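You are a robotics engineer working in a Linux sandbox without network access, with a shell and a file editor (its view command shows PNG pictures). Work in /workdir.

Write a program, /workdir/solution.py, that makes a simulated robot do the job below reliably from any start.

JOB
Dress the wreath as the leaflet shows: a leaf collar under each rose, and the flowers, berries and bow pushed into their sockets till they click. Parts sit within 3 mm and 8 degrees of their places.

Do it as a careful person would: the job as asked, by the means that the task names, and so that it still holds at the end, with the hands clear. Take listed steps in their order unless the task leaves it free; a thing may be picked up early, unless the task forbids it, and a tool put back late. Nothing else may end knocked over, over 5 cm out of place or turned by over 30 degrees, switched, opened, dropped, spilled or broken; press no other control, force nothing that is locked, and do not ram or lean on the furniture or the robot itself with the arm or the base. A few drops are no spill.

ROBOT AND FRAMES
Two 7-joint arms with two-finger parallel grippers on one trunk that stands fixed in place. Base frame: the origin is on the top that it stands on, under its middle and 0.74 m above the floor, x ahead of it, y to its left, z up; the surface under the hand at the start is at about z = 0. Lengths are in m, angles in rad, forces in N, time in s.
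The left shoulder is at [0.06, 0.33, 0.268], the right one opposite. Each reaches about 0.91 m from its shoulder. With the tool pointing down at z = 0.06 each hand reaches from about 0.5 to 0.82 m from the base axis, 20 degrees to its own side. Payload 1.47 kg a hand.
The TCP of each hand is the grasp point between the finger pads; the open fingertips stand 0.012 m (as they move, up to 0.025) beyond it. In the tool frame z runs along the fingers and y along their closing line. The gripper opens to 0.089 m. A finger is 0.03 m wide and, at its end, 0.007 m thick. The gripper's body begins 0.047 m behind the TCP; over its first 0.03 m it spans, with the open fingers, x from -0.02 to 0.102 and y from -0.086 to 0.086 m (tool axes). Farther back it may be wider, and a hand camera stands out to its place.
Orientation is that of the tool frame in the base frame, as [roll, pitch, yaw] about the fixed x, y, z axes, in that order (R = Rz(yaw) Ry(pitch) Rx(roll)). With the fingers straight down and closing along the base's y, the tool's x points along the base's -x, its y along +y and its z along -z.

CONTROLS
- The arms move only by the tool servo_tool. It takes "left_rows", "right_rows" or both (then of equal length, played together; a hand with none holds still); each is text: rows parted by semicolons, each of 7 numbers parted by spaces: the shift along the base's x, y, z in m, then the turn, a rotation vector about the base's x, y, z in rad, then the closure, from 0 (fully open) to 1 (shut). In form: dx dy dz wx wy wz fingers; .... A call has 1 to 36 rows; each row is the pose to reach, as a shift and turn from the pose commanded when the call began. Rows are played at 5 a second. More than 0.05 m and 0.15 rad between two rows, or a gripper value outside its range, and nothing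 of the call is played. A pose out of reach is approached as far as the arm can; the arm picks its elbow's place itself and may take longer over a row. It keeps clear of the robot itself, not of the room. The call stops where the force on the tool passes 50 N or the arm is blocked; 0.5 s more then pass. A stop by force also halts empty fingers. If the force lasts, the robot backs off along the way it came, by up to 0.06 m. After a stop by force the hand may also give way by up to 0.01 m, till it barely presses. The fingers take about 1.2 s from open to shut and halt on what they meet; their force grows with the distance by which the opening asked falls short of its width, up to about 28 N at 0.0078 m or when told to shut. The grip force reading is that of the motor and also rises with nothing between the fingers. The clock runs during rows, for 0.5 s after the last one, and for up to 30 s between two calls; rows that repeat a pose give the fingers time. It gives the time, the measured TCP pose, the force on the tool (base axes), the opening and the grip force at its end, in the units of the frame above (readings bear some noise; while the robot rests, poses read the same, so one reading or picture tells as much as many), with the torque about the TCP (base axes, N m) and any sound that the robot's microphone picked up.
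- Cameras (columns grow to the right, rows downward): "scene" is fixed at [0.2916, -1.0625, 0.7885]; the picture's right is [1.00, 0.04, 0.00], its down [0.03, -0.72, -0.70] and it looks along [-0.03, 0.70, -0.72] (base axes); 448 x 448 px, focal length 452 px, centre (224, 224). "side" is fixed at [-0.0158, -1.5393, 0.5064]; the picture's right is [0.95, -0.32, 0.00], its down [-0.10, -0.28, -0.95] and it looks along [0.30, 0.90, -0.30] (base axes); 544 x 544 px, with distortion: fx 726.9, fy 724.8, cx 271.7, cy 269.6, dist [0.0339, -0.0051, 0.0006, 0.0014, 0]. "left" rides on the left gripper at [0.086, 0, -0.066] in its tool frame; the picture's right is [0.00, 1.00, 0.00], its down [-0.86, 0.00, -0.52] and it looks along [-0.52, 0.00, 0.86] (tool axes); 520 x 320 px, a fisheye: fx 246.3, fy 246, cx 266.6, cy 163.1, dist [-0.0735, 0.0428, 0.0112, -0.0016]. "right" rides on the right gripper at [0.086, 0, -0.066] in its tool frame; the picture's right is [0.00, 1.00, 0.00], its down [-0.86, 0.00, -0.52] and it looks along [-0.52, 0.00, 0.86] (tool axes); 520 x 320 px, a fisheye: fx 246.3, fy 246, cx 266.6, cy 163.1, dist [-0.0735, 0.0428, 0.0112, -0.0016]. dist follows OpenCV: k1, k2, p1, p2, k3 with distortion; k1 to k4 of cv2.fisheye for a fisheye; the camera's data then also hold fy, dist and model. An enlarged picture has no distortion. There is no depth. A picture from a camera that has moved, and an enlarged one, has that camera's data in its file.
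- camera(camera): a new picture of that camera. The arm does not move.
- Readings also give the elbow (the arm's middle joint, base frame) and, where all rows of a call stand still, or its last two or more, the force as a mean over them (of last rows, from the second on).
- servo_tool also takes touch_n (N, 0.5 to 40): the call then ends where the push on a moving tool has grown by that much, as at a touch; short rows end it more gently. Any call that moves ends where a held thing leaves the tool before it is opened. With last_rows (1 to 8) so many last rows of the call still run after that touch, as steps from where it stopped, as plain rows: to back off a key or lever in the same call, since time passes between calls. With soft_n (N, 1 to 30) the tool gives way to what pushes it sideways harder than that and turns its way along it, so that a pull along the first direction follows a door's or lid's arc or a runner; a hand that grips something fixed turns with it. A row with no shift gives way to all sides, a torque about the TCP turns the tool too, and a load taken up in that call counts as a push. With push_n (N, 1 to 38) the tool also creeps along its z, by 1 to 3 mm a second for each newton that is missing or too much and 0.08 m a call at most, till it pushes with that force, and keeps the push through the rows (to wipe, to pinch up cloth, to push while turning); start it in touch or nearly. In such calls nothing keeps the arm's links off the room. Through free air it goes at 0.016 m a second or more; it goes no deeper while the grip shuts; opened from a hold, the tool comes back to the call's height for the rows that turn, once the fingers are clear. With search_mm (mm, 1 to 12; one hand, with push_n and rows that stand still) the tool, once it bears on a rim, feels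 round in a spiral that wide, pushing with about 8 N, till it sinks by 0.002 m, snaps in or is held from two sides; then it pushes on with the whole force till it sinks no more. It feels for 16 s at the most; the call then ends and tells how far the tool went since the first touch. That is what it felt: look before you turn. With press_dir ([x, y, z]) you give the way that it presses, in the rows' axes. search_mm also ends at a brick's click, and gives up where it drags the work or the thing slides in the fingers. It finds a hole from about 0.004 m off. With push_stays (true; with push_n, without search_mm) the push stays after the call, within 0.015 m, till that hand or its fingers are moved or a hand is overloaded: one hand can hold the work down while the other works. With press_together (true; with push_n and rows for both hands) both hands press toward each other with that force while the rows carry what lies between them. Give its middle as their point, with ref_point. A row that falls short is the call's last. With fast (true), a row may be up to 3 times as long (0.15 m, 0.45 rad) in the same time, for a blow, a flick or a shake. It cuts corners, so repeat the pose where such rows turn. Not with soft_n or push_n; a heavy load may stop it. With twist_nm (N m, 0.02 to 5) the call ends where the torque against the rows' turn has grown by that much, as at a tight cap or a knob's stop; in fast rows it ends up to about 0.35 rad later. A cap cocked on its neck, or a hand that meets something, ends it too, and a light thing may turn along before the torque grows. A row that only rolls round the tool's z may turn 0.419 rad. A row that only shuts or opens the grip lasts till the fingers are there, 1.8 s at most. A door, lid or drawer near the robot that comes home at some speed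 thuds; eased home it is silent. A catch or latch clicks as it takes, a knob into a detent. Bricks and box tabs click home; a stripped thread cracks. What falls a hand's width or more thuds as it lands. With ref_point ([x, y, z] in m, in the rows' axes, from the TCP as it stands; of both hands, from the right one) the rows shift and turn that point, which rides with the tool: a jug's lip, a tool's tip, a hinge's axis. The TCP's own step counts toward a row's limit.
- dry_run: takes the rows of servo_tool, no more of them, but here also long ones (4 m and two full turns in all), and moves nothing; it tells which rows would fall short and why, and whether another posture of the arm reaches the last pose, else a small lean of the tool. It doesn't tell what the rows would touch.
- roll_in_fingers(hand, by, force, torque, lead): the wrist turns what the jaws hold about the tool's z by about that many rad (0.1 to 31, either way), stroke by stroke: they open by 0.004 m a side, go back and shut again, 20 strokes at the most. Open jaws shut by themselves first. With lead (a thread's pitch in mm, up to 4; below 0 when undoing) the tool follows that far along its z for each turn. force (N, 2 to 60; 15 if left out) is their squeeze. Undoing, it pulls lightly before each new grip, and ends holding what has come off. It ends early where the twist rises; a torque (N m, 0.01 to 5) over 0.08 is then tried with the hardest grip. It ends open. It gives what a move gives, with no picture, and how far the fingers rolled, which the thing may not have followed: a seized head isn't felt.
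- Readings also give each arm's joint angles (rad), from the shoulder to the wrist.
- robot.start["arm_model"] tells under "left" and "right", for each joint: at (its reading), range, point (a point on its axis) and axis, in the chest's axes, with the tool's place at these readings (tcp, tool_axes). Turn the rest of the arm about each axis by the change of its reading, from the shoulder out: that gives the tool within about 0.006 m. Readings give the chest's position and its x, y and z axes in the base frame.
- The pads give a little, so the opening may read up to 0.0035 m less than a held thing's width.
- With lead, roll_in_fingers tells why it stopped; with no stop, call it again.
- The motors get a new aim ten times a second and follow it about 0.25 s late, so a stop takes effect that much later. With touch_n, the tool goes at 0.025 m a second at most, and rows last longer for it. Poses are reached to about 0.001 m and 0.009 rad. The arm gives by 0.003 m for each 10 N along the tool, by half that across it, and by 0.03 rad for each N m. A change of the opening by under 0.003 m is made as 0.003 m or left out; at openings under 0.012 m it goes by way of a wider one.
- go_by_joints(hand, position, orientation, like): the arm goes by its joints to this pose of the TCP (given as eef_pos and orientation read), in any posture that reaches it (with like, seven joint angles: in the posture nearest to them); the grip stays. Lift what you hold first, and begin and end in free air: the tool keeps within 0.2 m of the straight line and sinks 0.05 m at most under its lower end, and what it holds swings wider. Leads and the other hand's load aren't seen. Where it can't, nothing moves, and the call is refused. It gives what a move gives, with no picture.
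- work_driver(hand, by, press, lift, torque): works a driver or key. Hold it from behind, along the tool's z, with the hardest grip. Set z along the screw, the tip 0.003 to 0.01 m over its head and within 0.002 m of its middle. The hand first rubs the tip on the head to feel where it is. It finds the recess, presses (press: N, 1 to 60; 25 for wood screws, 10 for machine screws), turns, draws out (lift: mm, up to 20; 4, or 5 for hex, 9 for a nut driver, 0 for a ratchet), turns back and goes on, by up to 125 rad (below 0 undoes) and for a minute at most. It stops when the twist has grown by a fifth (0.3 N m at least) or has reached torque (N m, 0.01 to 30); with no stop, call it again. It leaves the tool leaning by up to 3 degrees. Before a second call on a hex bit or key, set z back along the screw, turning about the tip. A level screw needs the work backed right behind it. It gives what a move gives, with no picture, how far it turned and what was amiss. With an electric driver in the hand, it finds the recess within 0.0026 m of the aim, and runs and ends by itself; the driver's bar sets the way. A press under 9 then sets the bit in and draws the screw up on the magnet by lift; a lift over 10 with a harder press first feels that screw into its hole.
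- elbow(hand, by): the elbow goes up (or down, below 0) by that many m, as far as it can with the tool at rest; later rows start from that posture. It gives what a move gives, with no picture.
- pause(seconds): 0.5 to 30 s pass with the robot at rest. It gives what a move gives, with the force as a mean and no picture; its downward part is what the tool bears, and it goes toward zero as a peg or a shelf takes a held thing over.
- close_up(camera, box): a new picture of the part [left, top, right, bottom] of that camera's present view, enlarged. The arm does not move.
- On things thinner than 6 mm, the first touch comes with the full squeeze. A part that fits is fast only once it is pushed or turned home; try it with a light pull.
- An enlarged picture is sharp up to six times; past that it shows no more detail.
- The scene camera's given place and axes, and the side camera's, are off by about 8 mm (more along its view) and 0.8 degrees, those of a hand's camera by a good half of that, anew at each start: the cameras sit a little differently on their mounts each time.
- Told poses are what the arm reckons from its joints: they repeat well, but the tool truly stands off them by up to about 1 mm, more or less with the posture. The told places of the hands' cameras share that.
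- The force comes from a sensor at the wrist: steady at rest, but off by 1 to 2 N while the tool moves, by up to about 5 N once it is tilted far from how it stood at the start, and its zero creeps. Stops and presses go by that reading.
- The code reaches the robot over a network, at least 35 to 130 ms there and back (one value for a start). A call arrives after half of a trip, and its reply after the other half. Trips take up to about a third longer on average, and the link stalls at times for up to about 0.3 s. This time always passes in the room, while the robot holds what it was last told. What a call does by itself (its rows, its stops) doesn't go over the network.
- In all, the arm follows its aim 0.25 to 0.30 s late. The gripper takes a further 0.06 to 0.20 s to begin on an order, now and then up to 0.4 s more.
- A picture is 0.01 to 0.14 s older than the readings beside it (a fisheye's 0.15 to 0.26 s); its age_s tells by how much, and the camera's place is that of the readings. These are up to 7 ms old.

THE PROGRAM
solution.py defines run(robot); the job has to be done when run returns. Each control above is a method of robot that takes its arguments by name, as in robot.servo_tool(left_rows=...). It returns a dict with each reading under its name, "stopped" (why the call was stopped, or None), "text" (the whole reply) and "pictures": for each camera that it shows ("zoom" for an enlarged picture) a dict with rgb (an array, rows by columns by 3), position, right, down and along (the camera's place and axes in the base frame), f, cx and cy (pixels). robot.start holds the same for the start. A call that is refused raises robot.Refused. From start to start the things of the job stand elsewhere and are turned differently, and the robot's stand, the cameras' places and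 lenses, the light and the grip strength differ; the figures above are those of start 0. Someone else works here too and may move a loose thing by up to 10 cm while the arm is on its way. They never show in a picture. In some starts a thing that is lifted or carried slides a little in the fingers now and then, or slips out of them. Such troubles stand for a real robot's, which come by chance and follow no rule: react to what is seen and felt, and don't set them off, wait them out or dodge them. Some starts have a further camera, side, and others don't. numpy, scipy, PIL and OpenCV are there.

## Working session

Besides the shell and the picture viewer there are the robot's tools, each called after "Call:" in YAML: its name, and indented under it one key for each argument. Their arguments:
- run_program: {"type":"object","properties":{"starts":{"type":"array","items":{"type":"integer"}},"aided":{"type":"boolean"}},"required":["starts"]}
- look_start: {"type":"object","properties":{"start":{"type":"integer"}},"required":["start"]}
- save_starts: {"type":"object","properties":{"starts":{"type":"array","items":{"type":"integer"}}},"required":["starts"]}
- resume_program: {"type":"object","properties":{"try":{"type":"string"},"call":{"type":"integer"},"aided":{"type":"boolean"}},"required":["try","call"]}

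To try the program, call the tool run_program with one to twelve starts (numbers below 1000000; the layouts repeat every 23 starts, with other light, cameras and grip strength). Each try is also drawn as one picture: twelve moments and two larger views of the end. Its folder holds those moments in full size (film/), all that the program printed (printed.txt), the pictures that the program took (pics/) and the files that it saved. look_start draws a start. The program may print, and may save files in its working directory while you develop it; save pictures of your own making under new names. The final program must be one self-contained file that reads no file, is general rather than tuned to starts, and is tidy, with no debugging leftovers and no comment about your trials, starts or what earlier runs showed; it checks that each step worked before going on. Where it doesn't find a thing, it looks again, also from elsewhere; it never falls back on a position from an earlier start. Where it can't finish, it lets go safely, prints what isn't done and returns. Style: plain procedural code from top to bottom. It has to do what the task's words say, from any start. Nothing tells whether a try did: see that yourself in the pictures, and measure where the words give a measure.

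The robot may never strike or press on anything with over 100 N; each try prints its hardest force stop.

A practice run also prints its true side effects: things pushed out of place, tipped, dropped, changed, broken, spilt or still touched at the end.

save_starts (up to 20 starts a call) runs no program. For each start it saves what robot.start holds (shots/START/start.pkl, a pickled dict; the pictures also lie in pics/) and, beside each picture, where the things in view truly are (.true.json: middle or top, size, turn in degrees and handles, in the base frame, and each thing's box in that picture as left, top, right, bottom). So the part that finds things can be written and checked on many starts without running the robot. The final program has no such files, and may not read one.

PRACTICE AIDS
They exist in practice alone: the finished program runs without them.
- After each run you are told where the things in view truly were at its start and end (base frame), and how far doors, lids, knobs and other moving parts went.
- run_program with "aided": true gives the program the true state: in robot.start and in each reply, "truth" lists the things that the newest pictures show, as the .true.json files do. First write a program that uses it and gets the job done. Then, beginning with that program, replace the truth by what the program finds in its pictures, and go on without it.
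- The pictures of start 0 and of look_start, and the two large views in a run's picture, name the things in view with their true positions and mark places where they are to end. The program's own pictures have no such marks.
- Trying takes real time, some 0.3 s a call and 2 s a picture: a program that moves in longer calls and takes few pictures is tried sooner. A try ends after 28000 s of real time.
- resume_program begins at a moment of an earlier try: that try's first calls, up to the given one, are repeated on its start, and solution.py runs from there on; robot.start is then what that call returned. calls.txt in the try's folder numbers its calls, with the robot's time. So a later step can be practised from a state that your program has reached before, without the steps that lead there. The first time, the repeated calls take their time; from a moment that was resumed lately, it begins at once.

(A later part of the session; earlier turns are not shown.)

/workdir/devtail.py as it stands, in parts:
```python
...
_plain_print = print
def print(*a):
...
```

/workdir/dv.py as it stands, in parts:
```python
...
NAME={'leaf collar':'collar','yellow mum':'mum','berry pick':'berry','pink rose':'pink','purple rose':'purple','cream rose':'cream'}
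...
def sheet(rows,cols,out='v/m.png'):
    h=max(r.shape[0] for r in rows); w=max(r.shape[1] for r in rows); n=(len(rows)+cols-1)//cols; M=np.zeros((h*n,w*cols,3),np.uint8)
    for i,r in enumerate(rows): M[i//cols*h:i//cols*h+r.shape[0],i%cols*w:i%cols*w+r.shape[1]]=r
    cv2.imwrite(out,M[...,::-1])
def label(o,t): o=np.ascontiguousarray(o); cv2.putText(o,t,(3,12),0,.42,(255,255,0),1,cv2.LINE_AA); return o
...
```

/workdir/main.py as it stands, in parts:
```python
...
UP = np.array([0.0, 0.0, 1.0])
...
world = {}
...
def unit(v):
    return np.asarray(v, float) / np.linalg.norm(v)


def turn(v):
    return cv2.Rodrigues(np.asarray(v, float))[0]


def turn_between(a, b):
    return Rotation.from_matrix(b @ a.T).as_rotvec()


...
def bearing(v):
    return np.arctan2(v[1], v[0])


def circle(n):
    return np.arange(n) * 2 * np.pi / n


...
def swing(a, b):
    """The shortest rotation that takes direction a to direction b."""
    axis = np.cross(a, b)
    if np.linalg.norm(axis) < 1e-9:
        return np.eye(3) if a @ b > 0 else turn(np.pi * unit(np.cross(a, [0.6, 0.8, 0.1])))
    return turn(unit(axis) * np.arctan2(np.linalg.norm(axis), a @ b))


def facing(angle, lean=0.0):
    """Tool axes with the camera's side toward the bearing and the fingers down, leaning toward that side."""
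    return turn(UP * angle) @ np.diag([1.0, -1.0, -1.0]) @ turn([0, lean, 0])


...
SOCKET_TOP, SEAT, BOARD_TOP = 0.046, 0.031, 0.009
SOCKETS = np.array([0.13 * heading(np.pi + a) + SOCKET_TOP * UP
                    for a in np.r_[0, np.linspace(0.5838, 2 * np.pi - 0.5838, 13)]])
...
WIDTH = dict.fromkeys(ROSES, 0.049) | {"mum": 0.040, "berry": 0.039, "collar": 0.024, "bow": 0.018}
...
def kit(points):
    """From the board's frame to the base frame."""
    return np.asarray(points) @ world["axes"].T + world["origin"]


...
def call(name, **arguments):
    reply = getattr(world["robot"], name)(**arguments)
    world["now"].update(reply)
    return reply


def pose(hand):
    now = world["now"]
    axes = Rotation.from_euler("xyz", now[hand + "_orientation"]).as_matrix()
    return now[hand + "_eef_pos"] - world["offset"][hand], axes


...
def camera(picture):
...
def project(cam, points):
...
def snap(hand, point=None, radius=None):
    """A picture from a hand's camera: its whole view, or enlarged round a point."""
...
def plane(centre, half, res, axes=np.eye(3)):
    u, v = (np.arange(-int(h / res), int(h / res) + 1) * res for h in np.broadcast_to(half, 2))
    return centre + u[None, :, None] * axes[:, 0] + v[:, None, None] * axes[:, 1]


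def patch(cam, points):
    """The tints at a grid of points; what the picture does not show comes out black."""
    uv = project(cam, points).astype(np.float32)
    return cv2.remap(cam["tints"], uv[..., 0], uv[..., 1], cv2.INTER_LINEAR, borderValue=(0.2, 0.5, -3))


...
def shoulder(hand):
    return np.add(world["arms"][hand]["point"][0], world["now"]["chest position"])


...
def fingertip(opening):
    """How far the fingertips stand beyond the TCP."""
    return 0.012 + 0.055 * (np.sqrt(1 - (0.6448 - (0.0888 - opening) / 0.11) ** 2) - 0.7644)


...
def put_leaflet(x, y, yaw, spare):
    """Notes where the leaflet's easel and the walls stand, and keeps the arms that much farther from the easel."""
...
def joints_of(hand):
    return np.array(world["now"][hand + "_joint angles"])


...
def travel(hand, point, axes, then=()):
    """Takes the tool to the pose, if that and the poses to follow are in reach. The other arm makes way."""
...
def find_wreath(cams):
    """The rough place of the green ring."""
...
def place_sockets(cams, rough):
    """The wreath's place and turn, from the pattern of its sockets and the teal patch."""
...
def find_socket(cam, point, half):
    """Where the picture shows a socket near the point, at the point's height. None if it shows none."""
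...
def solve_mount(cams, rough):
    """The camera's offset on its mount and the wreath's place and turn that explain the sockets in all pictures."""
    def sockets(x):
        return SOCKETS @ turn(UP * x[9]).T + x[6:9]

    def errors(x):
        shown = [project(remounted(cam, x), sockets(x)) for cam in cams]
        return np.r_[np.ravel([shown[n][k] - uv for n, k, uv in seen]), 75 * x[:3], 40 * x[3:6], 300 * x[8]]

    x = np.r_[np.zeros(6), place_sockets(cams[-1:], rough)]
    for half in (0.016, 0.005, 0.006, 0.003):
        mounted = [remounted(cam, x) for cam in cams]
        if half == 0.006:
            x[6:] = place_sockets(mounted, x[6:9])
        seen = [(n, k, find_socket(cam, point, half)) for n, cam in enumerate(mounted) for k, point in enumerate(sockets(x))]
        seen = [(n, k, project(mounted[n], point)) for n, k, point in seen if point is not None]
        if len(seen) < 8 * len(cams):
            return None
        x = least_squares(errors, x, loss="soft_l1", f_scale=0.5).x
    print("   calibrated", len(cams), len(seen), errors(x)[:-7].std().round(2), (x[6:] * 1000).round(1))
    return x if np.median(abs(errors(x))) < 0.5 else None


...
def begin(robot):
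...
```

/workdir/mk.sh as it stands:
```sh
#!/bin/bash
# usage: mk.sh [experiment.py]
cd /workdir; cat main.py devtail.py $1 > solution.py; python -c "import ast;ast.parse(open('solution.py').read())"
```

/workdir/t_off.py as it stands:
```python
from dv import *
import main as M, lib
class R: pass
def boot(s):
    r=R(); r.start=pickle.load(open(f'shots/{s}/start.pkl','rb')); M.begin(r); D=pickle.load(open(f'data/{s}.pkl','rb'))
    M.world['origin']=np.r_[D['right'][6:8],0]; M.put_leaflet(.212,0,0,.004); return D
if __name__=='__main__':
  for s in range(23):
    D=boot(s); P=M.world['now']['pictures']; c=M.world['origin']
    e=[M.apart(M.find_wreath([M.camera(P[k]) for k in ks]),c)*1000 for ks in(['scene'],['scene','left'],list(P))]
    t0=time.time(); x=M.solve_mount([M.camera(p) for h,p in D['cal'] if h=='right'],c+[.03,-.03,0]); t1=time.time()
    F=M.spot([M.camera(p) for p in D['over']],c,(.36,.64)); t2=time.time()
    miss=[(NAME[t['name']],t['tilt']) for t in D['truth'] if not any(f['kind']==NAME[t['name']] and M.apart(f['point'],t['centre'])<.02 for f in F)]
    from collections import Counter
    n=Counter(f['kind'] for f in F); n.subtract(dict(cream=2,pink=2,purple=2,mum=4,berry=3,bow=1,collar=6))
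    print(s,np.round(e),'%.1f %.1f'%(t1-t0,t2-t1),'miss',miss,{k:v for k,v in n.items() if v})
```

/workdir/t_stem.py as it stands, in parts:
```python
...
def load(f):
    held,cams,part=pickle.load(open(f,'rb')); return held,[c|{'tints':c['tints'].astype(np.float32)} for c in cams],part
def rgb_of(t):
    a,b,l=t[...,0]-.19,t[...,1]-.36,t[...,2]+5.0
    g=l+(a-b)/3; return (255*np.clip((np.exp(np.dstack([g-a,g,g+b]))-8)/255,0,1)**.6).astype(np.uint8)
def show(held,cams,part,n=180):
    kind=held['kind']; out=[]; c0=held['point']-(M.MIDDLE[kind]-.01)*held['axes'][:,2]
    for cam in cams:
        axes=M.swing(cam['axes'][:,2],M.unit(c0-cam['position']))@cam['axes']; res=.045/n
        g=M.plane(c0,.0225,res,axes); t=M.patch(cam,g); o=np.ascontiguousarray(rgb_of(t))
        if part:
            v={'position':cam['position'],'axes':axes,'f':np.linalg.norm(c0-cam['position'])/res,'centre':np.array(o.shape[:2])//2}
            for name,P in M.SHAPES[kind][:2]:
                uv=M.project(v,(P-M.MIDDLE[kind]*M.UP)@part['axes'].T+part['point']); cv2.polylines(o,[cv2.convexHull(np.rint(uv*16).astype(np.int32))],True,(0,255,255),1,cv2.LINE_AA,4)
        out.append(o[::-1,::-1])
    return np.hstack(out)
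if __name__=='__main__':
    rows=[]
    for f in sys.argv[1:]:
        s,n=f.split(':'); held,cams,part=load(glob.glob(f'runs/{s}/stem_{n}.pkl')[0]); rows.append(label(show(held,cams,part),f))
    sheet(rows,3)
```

View /workdir/v/m.png

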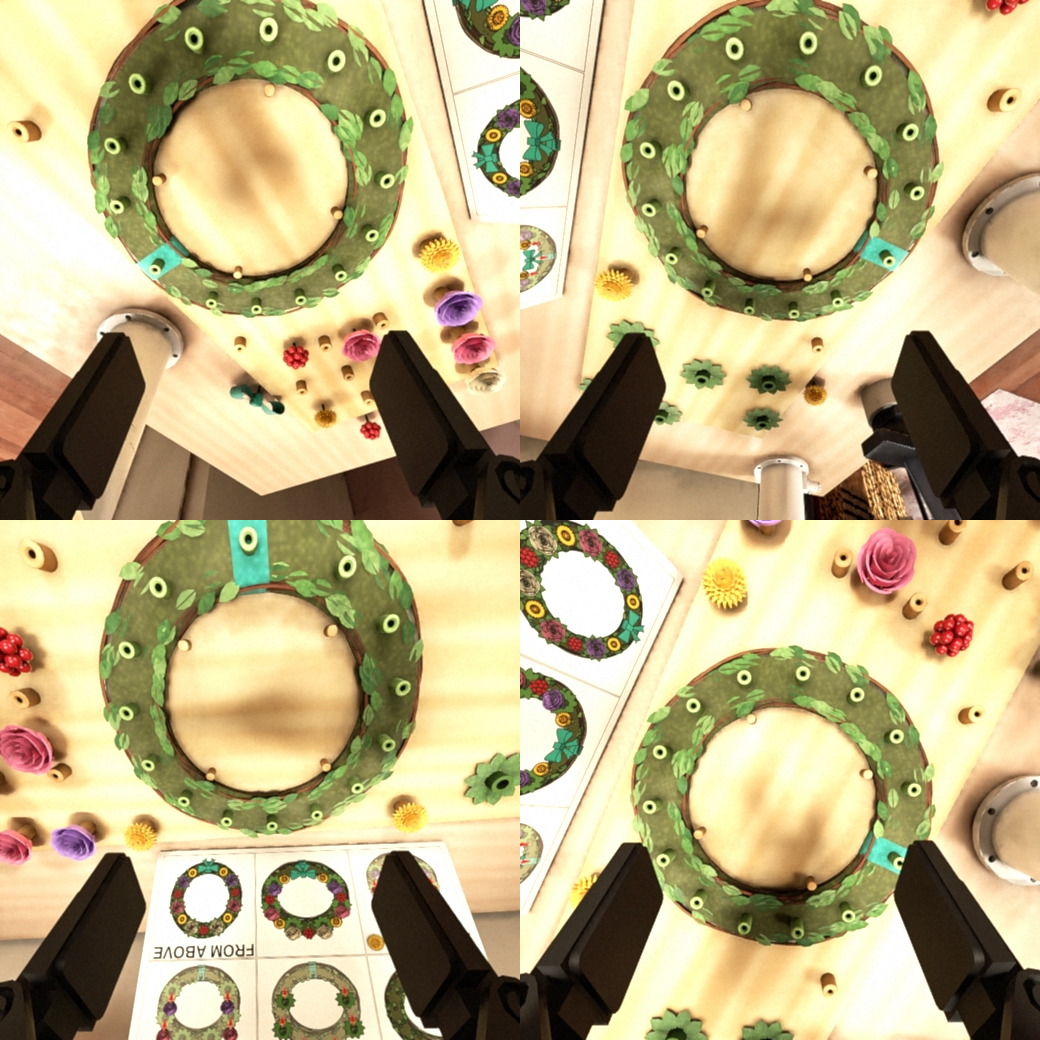

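```bash
cd /workdir && for s in 0 1 2 3 15; do echo == $s; grep -E "measured|probe 0 0|socket|lost|push 24" runs/020_start$s/out.txt | awk '/measured/{m=$0} /   socket/{s=$0} /probe 0 0/{if(m!="")print substr(m,1,110), "|", s, "|", $6; m=""} /lost/{print}' | sed 's/  */ /g' | cut -c1-170 | head -24; done
```

```text
== 0
#129 lost the collar
#404 measured cream moved [ 2.4 -1. -3.2] tip [ 0.3 -2.4 -3.2] turned 4 fill 0.38 aside -2.1 | #409 socket 6 lean 3 room 10.7 | 4.2
#521 measured cream moved [ 1.6 2.9 -2.3] tip [ 2.3 3.1 -2. ] turned 1 fill 0.30 aside 0.4 | #527 socket 8 lean 29 room 11.8 | 18.4
#582 measured cream moved [-6.3 2.1 -1.8] tip [-0.3 -1.2 0.7] turned 12 fill 0.33 aside -0.4 | #588 socket 8 lean 19 room 9.0 | 17.3
#669 lost the pink
#709 measured pink moved [ 2.2 -0.9 -3.3] tip [ 1.1 0.9 -3.4] turned 4 fill 0.45 aside -2.9 | #715 socket 4 lean 5 room 15.9 | 4.5
#839 lost the pink
#875 measured purple moved [ 0.5 -0.4 -2.3] tip [-0.3 -0.7 -2.3] turned 1 fill 0.47 aside -3.0 | #880 socket 12 lean 1 room 10.9 | 3.1
#990 lost the pink
#1052 measured pink moved [-4.7 -4.5 0.3] tip [-1.7 -4.6 -3. ] turned 8 fill 0.47 aside 0.4 | #1057 socket 10 lean 53 room 2.5 | 20.7
#1146 measured pink moved [ 0.8 2.4 -2.3] tip [ 2. 1.7 -1.7] turned 3 fill 0.34 aside -0.9 | #1152 socket 10 lean 27 room 8.7 | 17.6
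#1429 measured cream moved [ 2.3 -1.7 -3. ] tip [ 0.1 -1.3 -1.8] turned 4 fill 0.40 aside -1.6 | #1434 socket 8 lean 26 room 13.8 | 3.7
== 1
#291 lost the collar
#588 lost the cream
#617 lost the cream
#721 measured cream moved [ 0.9 1.1 -1.1] tip [-0.9 -3.3 -3.5] turned 9 fill 0.27 aside -0.9 | #726 socket 6 lean 50 room 7.9 | 2.6
#1077 lost the cream
#1106 measured pink moved [-1.1 -0.2 -0.2] tip [-0.8 0.3 -0.1] turned 1 fill 0.54 aside -0.8 | #1112 socket 4 lean 30 room 15.4 | 2.2
#1155 measured pink moved [ 0.3 -0. -0.4] tip [ 0. -0.9 -0.4] turned 1 fill 0.50 aside -0.5 | #1160 socket 10 lean 2 room 19.7 | 2.6
#1203 measured purple moved [ 0.8 -0.6 -1.4] tip [-0.1 -0.9 -1.4] turned 1 fill 0.48 aside -0.4 | #1209 socket 2 lean 2 room 18.1 | 14.2
#1263 measured purple moved [-0.6 0.5 -0. ] tip [ 0.1 -0. -0. ] turned 2 fill 0.49 aside -0.8 | #1269 socket 2 lean 1 room 20.2 | 15.3
#1329 measured purple moved [ 0.2 -0.1 1.4] tip [-0.1 0. 1.4] turned 1 fill 0.51 aside -0.1 | #1335 socket 12 lean 1 room 14.6 | 15.1
#1389 measured cream moved [ 0.4 0. -2.2] tip [ 0.3 -1.6 -2.3] turned 3 fill 0.53 aside -0.6 | #1396 socket 6 lean 45 room 10.5 | 2.3
#1429 lost the cream
#1537 measured cream moved [ 0.2 0.1 -1.2] tip [ 2.7 -1.6 -4. ] turned 7 fill 0.64 aside -0.4 | #1543 socket 8 lean 51 room 5.7 | 2.2
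#1595 measured berry moved [ 0. -0.1 0.3] tip [ 0.9 -0.4 0.3] turned 2 fill 0.47 aside -0.2 | #1601 socket 3 lean 1 room 12.0 | 3.8
#1633 measured berry moved [-0.5 0.3 -0.7] tip [-0.4 -0.9 -0.6] turned 3 fill 0.47 aside -0.6 | #1638 socket 7 lean 0 room 12.1 | 15.6
#1687 measured berry moved [-0.1 -0.2 -0.4] tip [ 2.6 -1. -0.3] turned 6 fill 0.46 aside -0.8 | #1692 socket 11 lean 1 room 7.5 | 1.9
#1726 measured mum moved [-0.4 -0.7 -2. ] tip [ 1.5 -2.8 -1.9] turned 6 fill 0.40 aside -0.1 | #1732 socket 5 lean 2 room 10.3 | 20.0
#1776 measured mum moved [4. 1.2 3.9] tip [4.5 0.9 3.9] turned 1 fill 0.47 aside -0.9 | #1782 socket 1 lean 3 room 13.2 | 2.0
#1816 measured mum moved [-0. -0.5 -0.8] tip [ 0.5 -1.5 -0.7] turned 2 fill 0.46 aside -0.5 | #1822 socket 5 lean 1 room 9.1 | 1.9
#1857 measured mum moved [-0.7 0.4 -2. ] tip [-0.9 -0.6 -2. ] turned 2 fill 0.44 aside -0.6 | #1862 socket 9 lean 1 room 10.5 | 1.4
#1895 measured mum moved [-0.3 -0.4 1.1] tip [ 1.5 -1.4 1.1] turned 4 fill 0.45 aside -0.4 | #1900 socket 13 lean 2 room 13.0 | 14.8
#2032 measured bow moved [-0.3 2.2 0.4] tip [-0.5 -0.3 0.3] turned 6 fill 0.27 aside -0.5 | #2039 socket 0 lean 15 room 13.1 | 3.6
== 2
== 3
#293 measured cream moved [ 1.9 -0.6 -1. ] tip [ 1.6 -0.7 -0.9] turned 1 fill 0.39 aside 0.1 | #299 socket 6 lean 15 room 13.6 | 2.3
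#349 measured cream moved [ 0.4 0.1 -1.7] tip [ 0.5 -0. -1.7] turned 0 fill 0.38 aside 0.1 | #354 socket 8 lean 2 room 19.8 | 2.7
#397 measured pink moved [ 1.2 -0.2 -0.9] tip [-0.9 0.2 -0.9] turned 4 fill 0.45 aside 0.2 | #404 socket 4 lean 2 room 12.4 | 3.1
#450 measured pink moved [ 0.7 0.5 -0.8] tip [ 0.4 -0. -0.8] turned 1 fill 0.43 aside 0.0 | #456 socket 10 lean 1 room 19.8 | 2.6
#500 measured purple moved [ 0.5 -0.1 -0.9] tip [-1.2 -0.5 -0.9] turned 3 fill 0.44 aside 0.0 | #505 socket 12 lean 2 room 10.8 | 2.9
#590 lost the purple
#680 lost the purple
#731 measured purple moved [ 0.8 -0.2 -0.7] tip [ 0. -0.1 -0.2] turned 2 fill 0.52 aside -0.2 | #737 socket 2 lean 28 room 15.3 | 2.1
#1225 lost the bow
#1724 lost the bow
#1859 lost the bow
== 15
#334 measured cream moved [ 1. -0.7 -0.6] tip [ 0.7 -0.4 -0.6] turned 1 fill 0.36 aside -0.9 | #341 socket 6 lean 1 room 12.3 | 16.5
#406 measured cream moved [ 0.9 -1.5 -1.5] tip [ 0.1 -0.6 -1.5] turned 2 fill 0.33 aside -1.8 | #412 socket 8 lean 1 room 19.9 | 13.0
#469 measured cream moved [0.2 0.7 0.1] tip [0.2 1. 0.1] turned 1 fill 0.33 aside -1.8 | #475 socket 8 lean 2 room 19.7 | 2.2
#518 measured pink moved [ 0.2 0.2 -0.8] tip [-0.1 1.5 -0.8] turned 2 fill 0.38 aside -1.5 | #525 socket 4 lean 1 room 11.8 | 2.1
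#568 measured pink moved [ 0.3 0.2 -0.5] tip [ 0.5 -1. -0.5] turned 2 fill 0.36 aside -1.4 | #574 socket 10 lean 1 room 19.4 | 2.2
#620 measured purple moved [ 1.3 -0.1 -0.4] tip [ 0.6 0.9 -0.4] turned 2 fill 0.39 aside -1.8 | #626 socket 12 lean 1 room 12.1 | 13.9
```

```bash
cd /workdir && python - <<'E'
from t_off import *
boot(0)
print(M.world['arms']['right']['range'])
for s in range(23):
    D=pickle.load(open(f'data/{s}.pkl','rb'))
    print(s,np.round(D['right'][6:8],2),[(NAME[t['name']],int(t['tilt']),*np.round(t['centre'][:2],2).tolist()) for t in D['truth'] if t['tilt']>25 ])
E
```

```text
[[-3.05433, 3.05433], [-2.02458, 2.05949], [-3.05433, 3.05433], [-0.05236, 3.15905], [-3.05433, 3.05433], [-1.65806, 3.10669], [-3.05433, 3.05433]]
0 [ 0.33 -0.24] [('purple', 180, 0.55, -0.49)]
1 [ 0.38 -0.19] []
2 [ 0.33 -0.24] [('berry', 180, 0.34, -0.55), ('cream', 86, 0.34, -0.59), ('pink', 49, 0.32, -0.66)]
3 [ 0.33 -0.24] [('berry', 135, 0.24, -0.56), ('berry', 136, 0.33, -0.48), ('cream', 49, 0.39, -0.53)]
4 [ 0.33 -0.24] [('purple', 49, 0.46, -0.46)]
5 [ 0.33 -0.24] []
6 [ 0.33 -0.24] [('pink', 49, 0.31, -0.5)]
7 [ 0.33 -0.24] [('berry', 76, 0.38, -0.53)]
8 [ 0.33 -0.24] [('mum', 50, 0.31, -0.46)]
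9 [ 0.33 -0.24] []
10 [ 0.33 -0.24] [('berry', 180, 0.36, -0.61)]
11 [ 0.33 -0.24] []
12 [ 0.33 -0.24] []
13 [ 0.33 -0.24] [('berry', 136, 0.34, -0.6)]
14 [ 0.33 -0.24] [('berry', 135, 0.25, -0.6)]
15 [ 0.33 -0.24] []
16 [ 0.33 -0.24] [('berry', 33, 0.27, -0.7)]
17 [ 0.38 -0.24] [('cream', 48, 0.42, -0.45)]
18 [ 0.33 -0.24] [('cream', 49, 0.31, -0.61)]
19 [ 0.33 -0.24] [('cream', 49, 0.41, -0.56), ('mum', 50, 0.3, -0.54)]
20 [ 0.33 -0.24] []
21 [ 0.33 -0.24] []
22 [ 0.33 -0.24] [('pink', 86, 0.4, -0.52)]
```

```bash
cd /workdir && python - <<'E'
import re
for s in (0,1,3,2,15):
    L=open(f'runs/020_start{s}/log.txt').read().split('\n')
    last=None; n=0
    for i,l in enumerate(L):
        if '>>>    grasp' in l: g=l[12:50]
        if '>>>    width' in l: last=i; w=l.split()[2]; n+=1
        if '>>>    lost' in l:
            seq=[]
            for j in range(last,i):
                if L[j].startswith('#'):
                    p=L[j].split(); nm=p[2].split('>')[-2:]; t=p[1]
                m=re.search(r'(left|right) pos \[(.*?)\].* w ([\d.]+)',L[j])
                if m and m.group(1)=='right': seq.append('%s:%s'%(t,m.group(3)[3:])); pos=m.group(2)
            extra=[L[j][6:90] for j in range(last,i) if L[j].startswith('    |') and 'moved' not in L[j]][-2:]
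            print(s,l.split()[-1],g,w,' '.join(seq[:2]+['..']+seq[-3:]),pos,extra)
    print('picks',n)
E
```

```text
0 collar sp lean 5 askew 11 room 3.6 [0.62, 0.5 0.022 194.0:22 195.4:22 .. 194.0:22 195.4:22 196.9: 0.5199, -0.0253, 0.1487 ['heard: thud', 'stopped (right hand): the held thing left the tool; the commanded pose is now the me']
0 pink sp lean 0 askew 2 room 10.2 [-0.44, -0 0.0472 911.1:472 913.6:472 .. 915.4:472 917.0:472 917.9:02 0.327, 0.1448, 0.14 ["right joints allow a turn about the tool's z of: [1.571, -5.411]", 'stopped in row 1 (right hand): the held thing left the tool; the commanded pose is n']
0 pink sp lean 18 askew 30 room 9.0 [1.073, 0 0.0484 1128.1:484 1131.5:484 .. 1137.5:484 1138.6:484 1141.2:112 0.3268, 0.1448, 0.1405 ["right joints allow a turn about the tool's z of: [3.84, -3.84]", 'stopped (right hand): the held thing left the tool; the commanded pose is now the me']
0 pink sp lean 24 askew 60 room 7.9 [0.925, 0 0.0472 1341.5:472 1342.7:472 .. 1364.1:472 1368.2:472 1369.7:172 0.3153, 0.1261, 0.1837 ['heard: thud', 'stopped (right hand): the held thing left the tool; the commanded pose is now the me']
picks 32
1 collar sp lean 11 askew 0 room 7.7 [-0.007, - 0.0236 .. 0.3153, 0.1261, 0.1837 ['heard: thud', 'stopped (left hand): the held thing left the tool; the commanded pose is now the mea']
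1 cream sp lean 15 askew 30 room 8.2 [1.096, 0 0.0485 782.9:319 784.1: .. 782.9:319 784.1: 785.4: 0.4604, 0.1961, 0.1405 ['stopped in row 4 (right hand): the held thing left the tool; the commanded pose is n', "right joints allow a turn about the tool's z of: [5.061, -1.745]"]
1 cream sp lean 0 askew 3 room 16.0 [-0.501, 0 0.0488 812.2:488 813.4:488 .. 824.3:488 825.2:488 827.6:152 0.461, 0.1957, 0.1445 ["right joints allow a turn about the tool's z of: [3.665, -3.665]", 'stopped (right hand): the held thing left the tool; the commanded pose is now the me']
1 cream sp lean 1 askew 180 room 6.8 [1.063, 0 0.0485 1485.5:485 1486.7:485 .. 1493.6:485 1496.2:485 1498.1:137 0.2848, 0.1088, 0.1247 ["right joints allow a turn about the tool's z of: [2.094, -4.887]", 'stopped (right hand): the held thing left the tool; the commanded pose is now the me']
1 cream sp lean 0 askew 180 room 7.1 [1.112, 0 0.0488 1928.2:488 1929.4:488 .. 1931.6:488 1934.2:488 1936.0:163 0.4592, 0.1933, 0.1434 ['heard: thud', 'stopped (right hand): the held thing left the tool; the commanded pose is now the me']
picks 46
3 purple sp lean 0 askew 1 room 23.5 [0.944, 0. 0.0485 834.9:485 836.2:485 .. 849.5:367 851.4: 852.9: 0.3304, 0.0295, 0.1374 ['stopped in row 2 (right hand): the held thing left the tool; the commanded pose is n', "right joints allow a turn about the tool's z of: [2.269, -5.411]"]
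3 purple sp lean 0 askew 0 room 23.0 [0.908, 0. 0.0473 968.4:473 971.6:473 .. 979.2:473 980.2:473 983.1:112 0.4067, 0.1459, 0.1423 ["right joints allow a turn about the tool's z of: [3.84, -3.84]", 'stopped (right hand): the held thing left the tool; the commanded pose is now the me']
3 bow sp lean 23 askew 0 room 15.2 [0.949, - 0.0132 1710.0:132 1711.3:132 .. 1718.9:132 1720.0:132 1722.1: 0.4058, 0.1432, 0.1558 ['heard: thud', 'stopped (right hand): the held thing left the tool; the commanded pose is now the me']
3 bow sp lean 26 askew 15 room 11.7 [0.728,  0.0132 2436.8:135 2438.3:135 .. 2457.6:132 2459.2:132 2460.5: 0.4248, 0.0479, 0.1113 ['heard: thud', 'stopped in row 4 (right hand): the held thing left the tool; the commanded pose is n']
3 bow sp lean 22 askew 0 room 15.3 [0.646, 0 0.0132 2654.4:132 2655.7:132 .. 2654.4:132 2655.7:132 2657.5: 0.4074, 0.1424, 0.1552 ["right joints allow a turn about the tool's z of: [2.094, -4.014]", 'stopped (right hand): the held thing left the tool; the commanded pose is now the me']
picks 59
picks 36
picks 42
```

```bash
cd /workdir && ls runs/020_start*/stem_*.pkl | wc -l; cat > t_fing.py <<'E'
from t_stem import *
def show2(held,cams,w,n=300):
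    out=[]
    for cam in cams:
        c0=np.array([0,0,.025]); axes=M.swing(cam['axes'][:,2],M.unit(c0-cam['position']))@cam['axes']; res=.09/n
        g=M.plane(c0,.045,res,axes); t=M.patch(cam,g); o=np.ascontiguousarray(rgb_of(t))
        v={'position':cam['position'],'axes':axes,'f':np.linalg.norm(c0-cam['position'])/res,'centre':np.array(o.shape[:2])//2}
        tip=M.fingertip(w)
        for s in (1,-1):
            P=np.array([(x,s*(w/2+y),tip-z) for x in(-.015,.015) for y,z in((0,0),(.007,0),(0,.03),(.007,.03))])
            cv2.polylines(o,[cv2.convexHull(np.rint(M.project(v,P)*16).astype(np.int32))],True,(0,255,255),1,cv2.LINE_AA,4)
        out.append(o[::-1,::-1])
    return np.hstack(out)
if __name__=='__main__':
    rows=[]
    for f in sys.argv[1:]:
        s,n=f.split(':'); held,cams,part=load(f'runs/{s}/stem_{n}.pkl'); rows.append(label(show2(held,cams,{'bow':.0132}.get(held['kind'],M.WIDTH[held['kind']]-.001)),f))
    sheet(rows,2)
E
python t_fing.py 020_start0:404 020_start0:1052 020_start1:1155 020_start1:1595 020_start1:2032 020_start3:349 020_start15:406 020_start1:1816
```

```text
146
```

View /workdir/v/m.png

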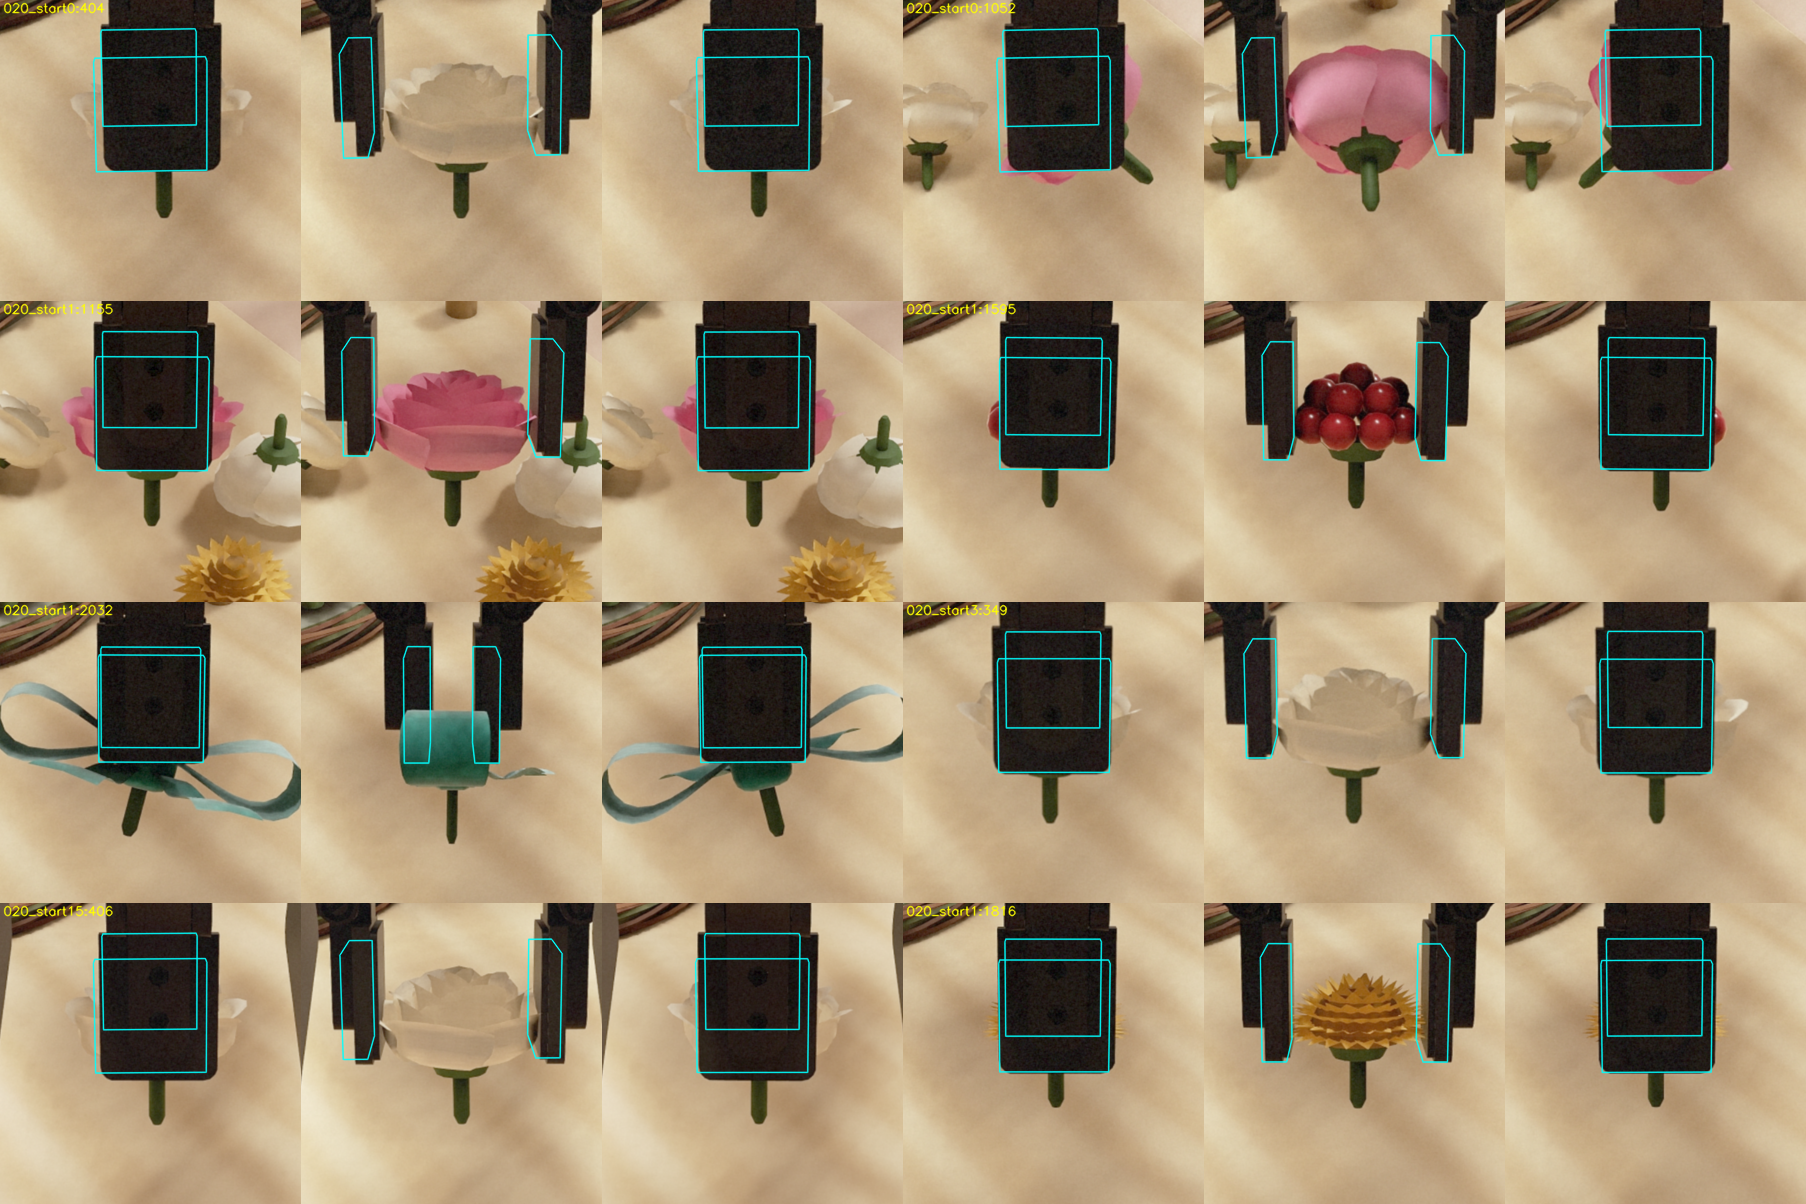

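```bash
cd /workdir && python - <<'E'
import re,numpy as np
for s in (1,3,15,0,2):
    L=open(f'runs/020_start{s}/log.txt').read().split('\n')
    cur=None;rows=[]
    for i,l in enumerate(L):
        m=re.search(r'(left|right) pos \[(.*?)\] rpy \[(.*?)\].* q \[(.*?)\]',l)
        if m: hand=m.group(1);pos=eval(m.group(2)); rpy=eval(m.group(3)); q=eval(m.group(4))
        if '>>>    grasp' in l: kind='collar'
        if '>>>    measured' in l: kind=l.split()[2]
        if '>>>    sight' in l: sg=l[15:].replace(' ',''); sg=re.sub(r'\s+',' ',l[16:]); sy=rpy[2]
        if '>>>    socket' in l:
            cur=[s,hand[0],kind,l.split()[2],'lean'+l.split()[4],sg,'syaw%.1f yaw%.1f j3 %.1f'%(sy,rpy[2],q[2])]; rows.append(cur)
        if '>>>    probe' in l: p=l.split(); cur.append('%s,%s:%s'%(p[2],p[3],p[5].split('.')[0]))
    for r in rows:
        if s==1 or len(r)>8: print(*r)
E
```

```text
1 r collar 2 lean0  0.2 -1.3 0. ] syaw-0.8 yaw-0.8 j3 0.0 0,0:-0
1 r collar 4 lean0 0.2 0.7 0. ] syaw-2.0 yaw-2.0 j3 0.0 0,0:-0
1 r collar 6 lean0 1. 1.2 0. ] syaw1.5 yaw1.5 j3 0.0 0,0:14 1,0:15 -1,0:14 0,1:15 0,-1:-0
1 l collar 12 lean12 -3.1 0.1 0. ] syaw1.6 yaw1.6 j3 -0.0 0,0:12 1,0:5
1 l collar 10 lean0 -3.3 0.4 0. ] syaw2.7 yaw2.7 j3 0.0 0,0:15 1,0:15 -1,0:15 0,1:-0
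1 r collar 8 lean0 -2. 1.7 0. ] syaw0.1 yaw0.1 j3 0.0 0,0:15 1,0:15 -1,0:-0
1 r cream 6 lean50 -0.8 2.5 0. ] syaw-1.1 yaw-1.0 j3 0.0 0,0:2
1 r pink 4 lean30  0.1 -0.4 0. ] syaw-2.5 yaw-2.5 j3 -0.0 0,0:2
1 r pink 10 lean2 -2. -1.3 0. ] syaw-0.5 yaw-0.5 j3 -0.1 0,0:2
1 r purple 2 lean2 -1.1 -2.9 0. ] syaw-0.6 yaw-0.6 j3 0.0 0,0:14 1,0:15 -1,0:15 0,1:16 0,-1:13 2,0:16 -2,0:14
1 r purple 2 lean1 -0.9 0.4 0. ] syaw2.6 yaw2.6 j3 0.0 0,0:15 1,0:15 -1,0:15 0,1:16 0,-1:2
1 r purple 12 lean1 -0.7 0.7 0. ] syaw2.6 yaw2.6 j3 0.0 0,0:15 1,0:15 -1,0:14 0,1:16 0,-1:1
1 r cream 6 lean45 -2. -0.6 0. ] syaw-1.8 yaw-1.7 j3 -0.0 0,0:2
1 r cream 8 lean51 -1.3 1.3 0. ] syaw-3.1 yaw3.1 j3 0.0 0,0:2
1 r berry 3 lean1 -1.3 -0.9 0. ] syaw-0.2 yaw-0.2 j3 -0.0 0,0:3
1 r berry 7 lean0 -1. 0.7 0. ] syaw1.7 yaw1.7 j3 0.1 0,0:15 1,0:15 -1,0:1
1 r berry 11 lean1 -1.9 0.7 0. ] syaw3.1 yaw3.1 j3 0.1 0,0:1
1 r mum 5 lean2 -1.4 1.4 0. ] syaw-2.7 yaw-2.7 j3 -0.1 0,0:20 1,0:20 -1,0:20 0,1:19 0,-1:20 2,0:19 -2,0:20
1 r mum 1 lean3 -1.2 -0.8 0. ] syaw-0.4 yaw-0.4 j3 0.0 0,0:2
1 r mum 5 lean1 1.2 0.4 0. ] syaw0.5 yaw0.5 j3 0.1 0,0:1
1 r mum 9 lean1 -0.5 0.2 0. ] syaw-0.6 yaw-0.6 j3 -0.0 0,0:1
1 r mum 13 lean2 -0.9 0.5 0. ] syaw-2.7 yaw-2.7 j3 -0.0 0,0:14 1,0:14 -1,0:1
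1 r bow 0 lean15 -1.6 0.1 0. ] syaw1.5 yaw1.5 j3 0.0 0,0:3
3 r collar 10 lean11 -0.4 0.2 0. ] syaw1.5 yaw1.5 j3 0.1 0,0:14 1,0:15 -1,0:-1
15 r collar 4 lean0  0.4 -0.9 0. ] syaw-2.4 yaw-2.4 j3 0.0 0,0:16 1,0:16 -1,0:15 0,1:17 0,-1:16 2,0:17 -2,0:-0
15 r collar 8 lean0 -0.7 -0.2 0. ] syaw2.4 yaw2.4 j3 -0.1 0,0:14 1,0:14 -1,0:14 0,1:15 0,-1:-0
15 r collar 2 lean11 -0.2 -0.8 0. ] syaw2.5 yaw2.5 j3 -0.0 0,0:13 1,0:4
15 r cream 6 lean1 0.6 0. 0. ] syaw2.5 yaw2.5 j3 -0.0 0,0:16 1,0:16 -1,0:17 0,1:17 0,-1:3
15 r cream 8 lean1 -0.1 0.2 0. ] syaw2.5 yaw2.5 j3 -0.1 0,0:13 1,0:12 -1,0:16 0,1:15 0,-1:13 2,0:14 -2,0:16
15 r purple 12 lean1 -4.5 -0.8 0. ] syaw2.5 yaw2.5 j3 -0.0 0,0:13 1,0:16 -1,0:1
0 r collar 6 lean1  0. -0.1 0. ] syaw2.3 yaw2.3 j3 -0.1 0,0:14 1,0:-0
0 r cream 8 lean29 -1.8 -0.6 0. ] syaw-2.3 yaw-2.3 j3 -0.0 0,0:18 1,0:17 -1,0:18 0,1:18 0,-1:18 2,0:17 -2,0:18
0 r cream 8 lean19 -1.9 0.4 0. ] syaw-2.3 yaw-2.3 j3 -0.1 0,0:17 1,0:15 -1,0:17 0,1:16 0,-1:17 2,0:10 -2,0:17
0 r pink 10 lean53 -0.2 -0.6 0. ] syaw-1.5 yaw-1.5 j3 -0.0 0,0:20 1,0:20 -1,0:20 0,1:20 0,-1:20 2,0:20 -2,0:20
0 r pink 10 lean27 -0.3 -0.9 0. ] syaw-2.2 yaw-2.2 j3 -0.1 0,0:17 1,0:14 -1,0:16 0,1:2
2 r collar 4 lean0  0.1 -1.2 0. ] syaw-2.9 yaw-2.9 j3 -0.0 0,0:15 1,0:-0
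2 r collar 8 lean0  0.1 -1.1 0. ] syaw-1.3 yaw-1.3 j3 -0.1 0,0:13 1,0:14 -1,0:-0
```

```bash
cd /workdir && python - <<'E'
s=open('main.py').read()
s=s.replace("""    x = np.r_[np.zeros(6), place_sockets(cams[-1:], rough)]
""","""    x = np.r_[np.zeros(6), place_sockets(cams, rough)]
""")
open('main.py','w').write(s)
E
cat > e_pause.py <<'E'

def run(robot):
    begin(robot)
    cams = [camera(picture) for picture in world["now"]["pictures"].values()]
    world["origin"] = find_wreath(cams); put_leaflet(0.21, 0, 0, 0.025)
    hand="right"
    middle = world["origin"] + SOCKET_TOP * UP
    outward, A, B = bearing(middle - shoulder(hand)), [], []
    for spin, lean, height in ((2.1, 0, 0.2), (0, 0, 0.2), (-2.1, 0, 0.2), (0, 0.44, 0.18)):
        if travel(hand, middle + height * UP, facing(outward + spin, lean)):
            A.append(snap(hand, middle, 0.18)); p0=pose(hand); call("pause", seconds=0.5); B.append(snap(hand, middle, 0.18))
            _plain_print((pose(hand)[0]-p0[0]).round(4), turn_between(p0[1],pose(hand)[1]).round(4))
    for c in (A,B):
        x=solve_mount(c, world["origin"]); _plain_print((x*1000).round(1))
    _plain_print(open("out.txt").read())
    world["origin"], world["axes"] = x[6:9], turn(UP * x[9]); world["mount"][hand]=x[:6]; put_leaflet(0.21, 0, 0, 0.025)
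    S=[]
    for socket in (3,6,11):
        top=kit(SOCKETS[socket])
        for a in circle(4):
            axes=facing(a)
            if travel(hand, top + 0.115 * UP - 0.07 * axes[:, 0], axes):
                c=snap(hand, top, 0.035); f = find_socket(c, top, 0.012); call("pause", seconds=0.5); d=snap(hand, top, 0.035); g = find_socket(d, top, 0.012)
                _plain_print(socket, round(a,1), *[None if h is None else ((h-top)*1000).round(1)[:2] for h in (f,g)])
                S.append((socket,d,pose(hand),joints_of(hand)))
    _pickle.dump((B,S,x),open("cal.pkl","wb"))
E
./mk.sh e_pause.py
```

```text
(no output)
```

Call:
run_program:
  starts: [1,15]

```text
start 1: the program ran to its end; ended at 73 s after 61 calls; force stops 0; side effects: none; picture: runs/021_start1/film.png
truly, at the start (base frame, m): leaf collar middle [0.27, 0.09, 0.016], turned -90.0 degrees; leaf collar middle [0.343, 0.285, 0.013], turned -99.0 degrees; leaf collar middle [0.38, 0.09, 0.016], turned -56.0 degrees; leaf collar middle [0.45, 0.273, 0.016], turned -179.0 degrees; leaf collar middle [0.538, 0.096, 0.016], turned 2.0 degrees; leaf collar middle [0.572, 0.225, 0.013], turned -123.0 degrees; yellow mum middle [0.347, 0.2, 0.029], turned -63.0 degrees; purple rose middle [0.515, -0.44, 0.034], turned -90.0 degrees; berry pick middle [0.349, -0.48, 0.031], turned -30.0 degrees; pink rose middle [0.548, -0.53, 0.032], turned -149.0 degrees; yellow mum middle [0.52, -0.02, 0.031], turned -90.0 degrees; cream rose middle [0.566, -0.64, 0.023], turned -179.0 degrees; berry pick middle [0.238, -0.595, 0.031], turned -120.0 degrees; cream rose middle [0.43, -0.52, 0.034], turned -90.0 degrees; yellow mum middle [0.359, -0.406, 0.029], turned -47.0 degrees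; pink rose middle [0.43, -0.435, 0.034], turned -90.0 degrees
truly, at the end (base frame, m): leaf collar middle [0.27, 0.09, 0.016], turned -90.0 degrees; leaf collar middle [0.343, 0.285, 0.013], turned -99.0 degrees; leaf collar middle [0.38, 0.09, 0.016], turned -56.0 degrees; leaf collar middle [0.45, 0.273, 0.016], turned -179.0 degrees; leaf collar middle [0.538, 0.096, 0.016], turned 2.0 degrees; leaf collar middle [0.572, 0.225, 0.013], turned -123.0 degrees; yellow mum middle [0.347, 0.2, 0.029], turned -63.0 degrees; purple rose middle [0.515, -0.44, 0.034], turned -90.0 degrees; berry pick middle [0.349, -0.48, 0.031], turned -30.0 degrees; pink rose middle [0.548, -0.53, 0.032], turned -149.0 degrees; yellow mum middle [0.52, -0.02, 0.031], turned -90.0 degrees; cream rose middle [0.566, -0.64, 0.023], turned -179.0 degrees; berry pick middle [0.238, -0.595, 0.031], turned -120.0 degrees; cream rose middle [0.43, -0.52, 0.034], turned -90.0 degrees; yellow mum middle [0.359, -0.406, 0.029], turned -47.0 degrees; pink rose middle [0.43, -0.435, 0.034], turned -90.0 degrees
[-0.0002 -0.0004 -0.0004] [-0.    -0.    -0.003]
[ 0.     -0.0001  0.    ] [ 0.    -0.     0.002]
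[0. 0. 0.] [ 0.0009 -0.0011  0.001 ]
[ 0.0001  0.     -0.0001] [ 0.    -0.    -0.002]
[-3.000e-01  3.700e+00 -5.500e+00  1.000e-01 -6.000e+00  1.000e+00
  3.803e+02 -1.898e+02 -2.000e-01  2.000e-01]
[  -0.5    4.3   -6.2    0.4   -5.5    4.8  380.3 -189.8    0.6   -3.8]
#18    calibrated 4 52 0.22 [ 3.803e+02 -1.898e+02 -2.000e-01  2.000e-01]
#18    calibrated 4 52 0.15 [ 380.3 -189.8    0.6   -3.8]

3 0.0 [ 1.  -0.1] [ 0.6 -0.2]
3 1.6 [0.5 0.4] [0.7 0.3]
3 4.7 [ 0.3 -0.4] [ 0.2 -0.1]
6 0.0 [0.6 0. ] [0.3 0.3]
6 1.6 [0.3 1.1] [0.2 0.9]
6 4.7 [-0.3  0.5] [-0.3  0.2]
11 0.0 [-1.1 -0. ] [-0.7 -0.2]
11 1.6 [-0.5  0.3] [-0.5  0.3]
11 3.1 [-1.6  0.6] [-1.4  0.6]
11 4.7 [-0.8 -0.5] [-1.1 -0.2]

start 15: the program ran to its end; ended at 73 s after 62 calls; force stops 0; side effects: none; picture: runs/021_start15/film.png
truly, at the start (base frame, m): leaf collar middle [0.22, 0.04, 0.016], turned -90.0 degrees; leaf collar middle [0.153, 0.159, 0.016], turned -7.0 degrees; leaf collar middle [0.33, 0.04, 0.016], turned -56.0 degrees; leaf collar middle [0.272, 0.167, 0.016], turned 49.0 degrees; leaf collar middle [0.476, 0.017, 0.016], turned -165.0 degrees; leaf collar middle [0.481, 0.197, 0.016], turned 44.0 degrees; yellow mum middle [0.14, -0.036, 0.02], turned -14.0 degrees; purple rose middle [0.315, -0.716, 0.023], turned -149.0 degrees; berry pick middle [0.137, -0.251, 0.022], turned -173.0 degrees; pink rose middle [0.518, -0.571, 0.023], turned 68.0 degrees; yellow mum middle [0.47, -0.07, 0.031], turned -90.0 degrees; cream rose middle [0.237, -0.555, 0.032], turned -103.0 degrees; berry pick middle [0.272, -0.438, 0.031], turned -108.0 degrees; cream rose middle [0.38, -0.57, 0.034], turned -90.0 degrees; yellow mum middle [0.161, -0.487, 0.029],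 turned -85.0 degrees; pink rose middle [0.348, -0.485, 0.032], turned -161.0 degrees
truly, at the end (base frame, m): leaf collar middle [0.22, 0.04, 0.016], turned -90.0 degrees; leaf collar middle [0.153, 0.159, 0.016], turned -7.0 degrees; leaf collar middle [0.33, 0.04, 0.016], turned -56.0 degrees; leaf collar middle [0.272, 0.167, 0.016], turned 49.0 degrees; leaf collar middle [0.476, 0.017, 0.016], turned -165.0 degrees; leaf collar middle [0.481, 0.197, 0.016], turned 44.0 degrees; yellow mum middle [0.14, -0.036, 0.02], turned -14.0 degrees; purple rose middle [0.315, -0.716, 0.023], turned -149.0 degrees; berry pick middle [0.137, -0.251, 0.022], turned -173.0 degrees; pink rose middle [0.518, -0.571, 0.023], turned 68.0 degrees; yellow mum middle [0.47, -0.07, 0.031], turned -90.0 degrees; cream rose middle [0.237, -0.555, 0.032], turned -103.0 degrees; berry pick middle [0.272, -0.438, 0.031], turned -108.0 degrees; cream rose middle [0.38, -0.57, 0.034], turned -90.0 degrees; yellow mum middle [0.161, -0.487, 0.029], turned -85.0 degrees; pink rose middle [0.348, -0.485, 0.032], turned -161.0 degrees
[ 0.0001 -0.0002  0.0003] [-0.    -0.    -0.002]
[0.0002 0.     0.0005] [ 0.0012 -0.0038  0.001 ]
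[0. 0. 0.] [0.    0.    0.002]
[-0.0001  0.     -0.0001] [ 0.0017  0.0005 -0.0031]
[-8.000e-01 -6.800e+00 -3.100e+00 -4.000e-01  3.000e-01  5.500e+00
  3.307e+02 -2.385e+02 -5.000e-01 -3.500e+00]
[  -1.1   -6.3   -3.3    1.4    2.2    1.6  330.7 -238.8   -0.     1.5]
#18    calibrated 4 51 0.23 [ 330.7 -238.5   -0.5   -3.5]
#18    calibrated 4 52 0.13 [ 330.7 -238.8   -0.     1.5]

3 0.0 [-0.6 -0. ] [0.2 0. ]
3 1.6 [-0.4 -0.4] [-0.1 -0.4]
3 4.7 [ 0.3 -0.6] [ 0.1 -0.5]
6 0.0 [ 0.1 -0.8] [ 0.2 -0.5]
6 1.6 [-0.5 -0.7] [-0.4 -0.9]
6 4.7 [ 0.5 -0.8] [ 0.4 -0.8]
11 0.0 [-0.4 -0.1] [-0.1  0.2]
11 1.6 [-0.3 -0.2] [-0.4 -0.2]
11 3.1 [-0.   0.2] [-0.2 -0.4]
11 4.7 [-0.1 -0.7] [-0.  -0.5]
```

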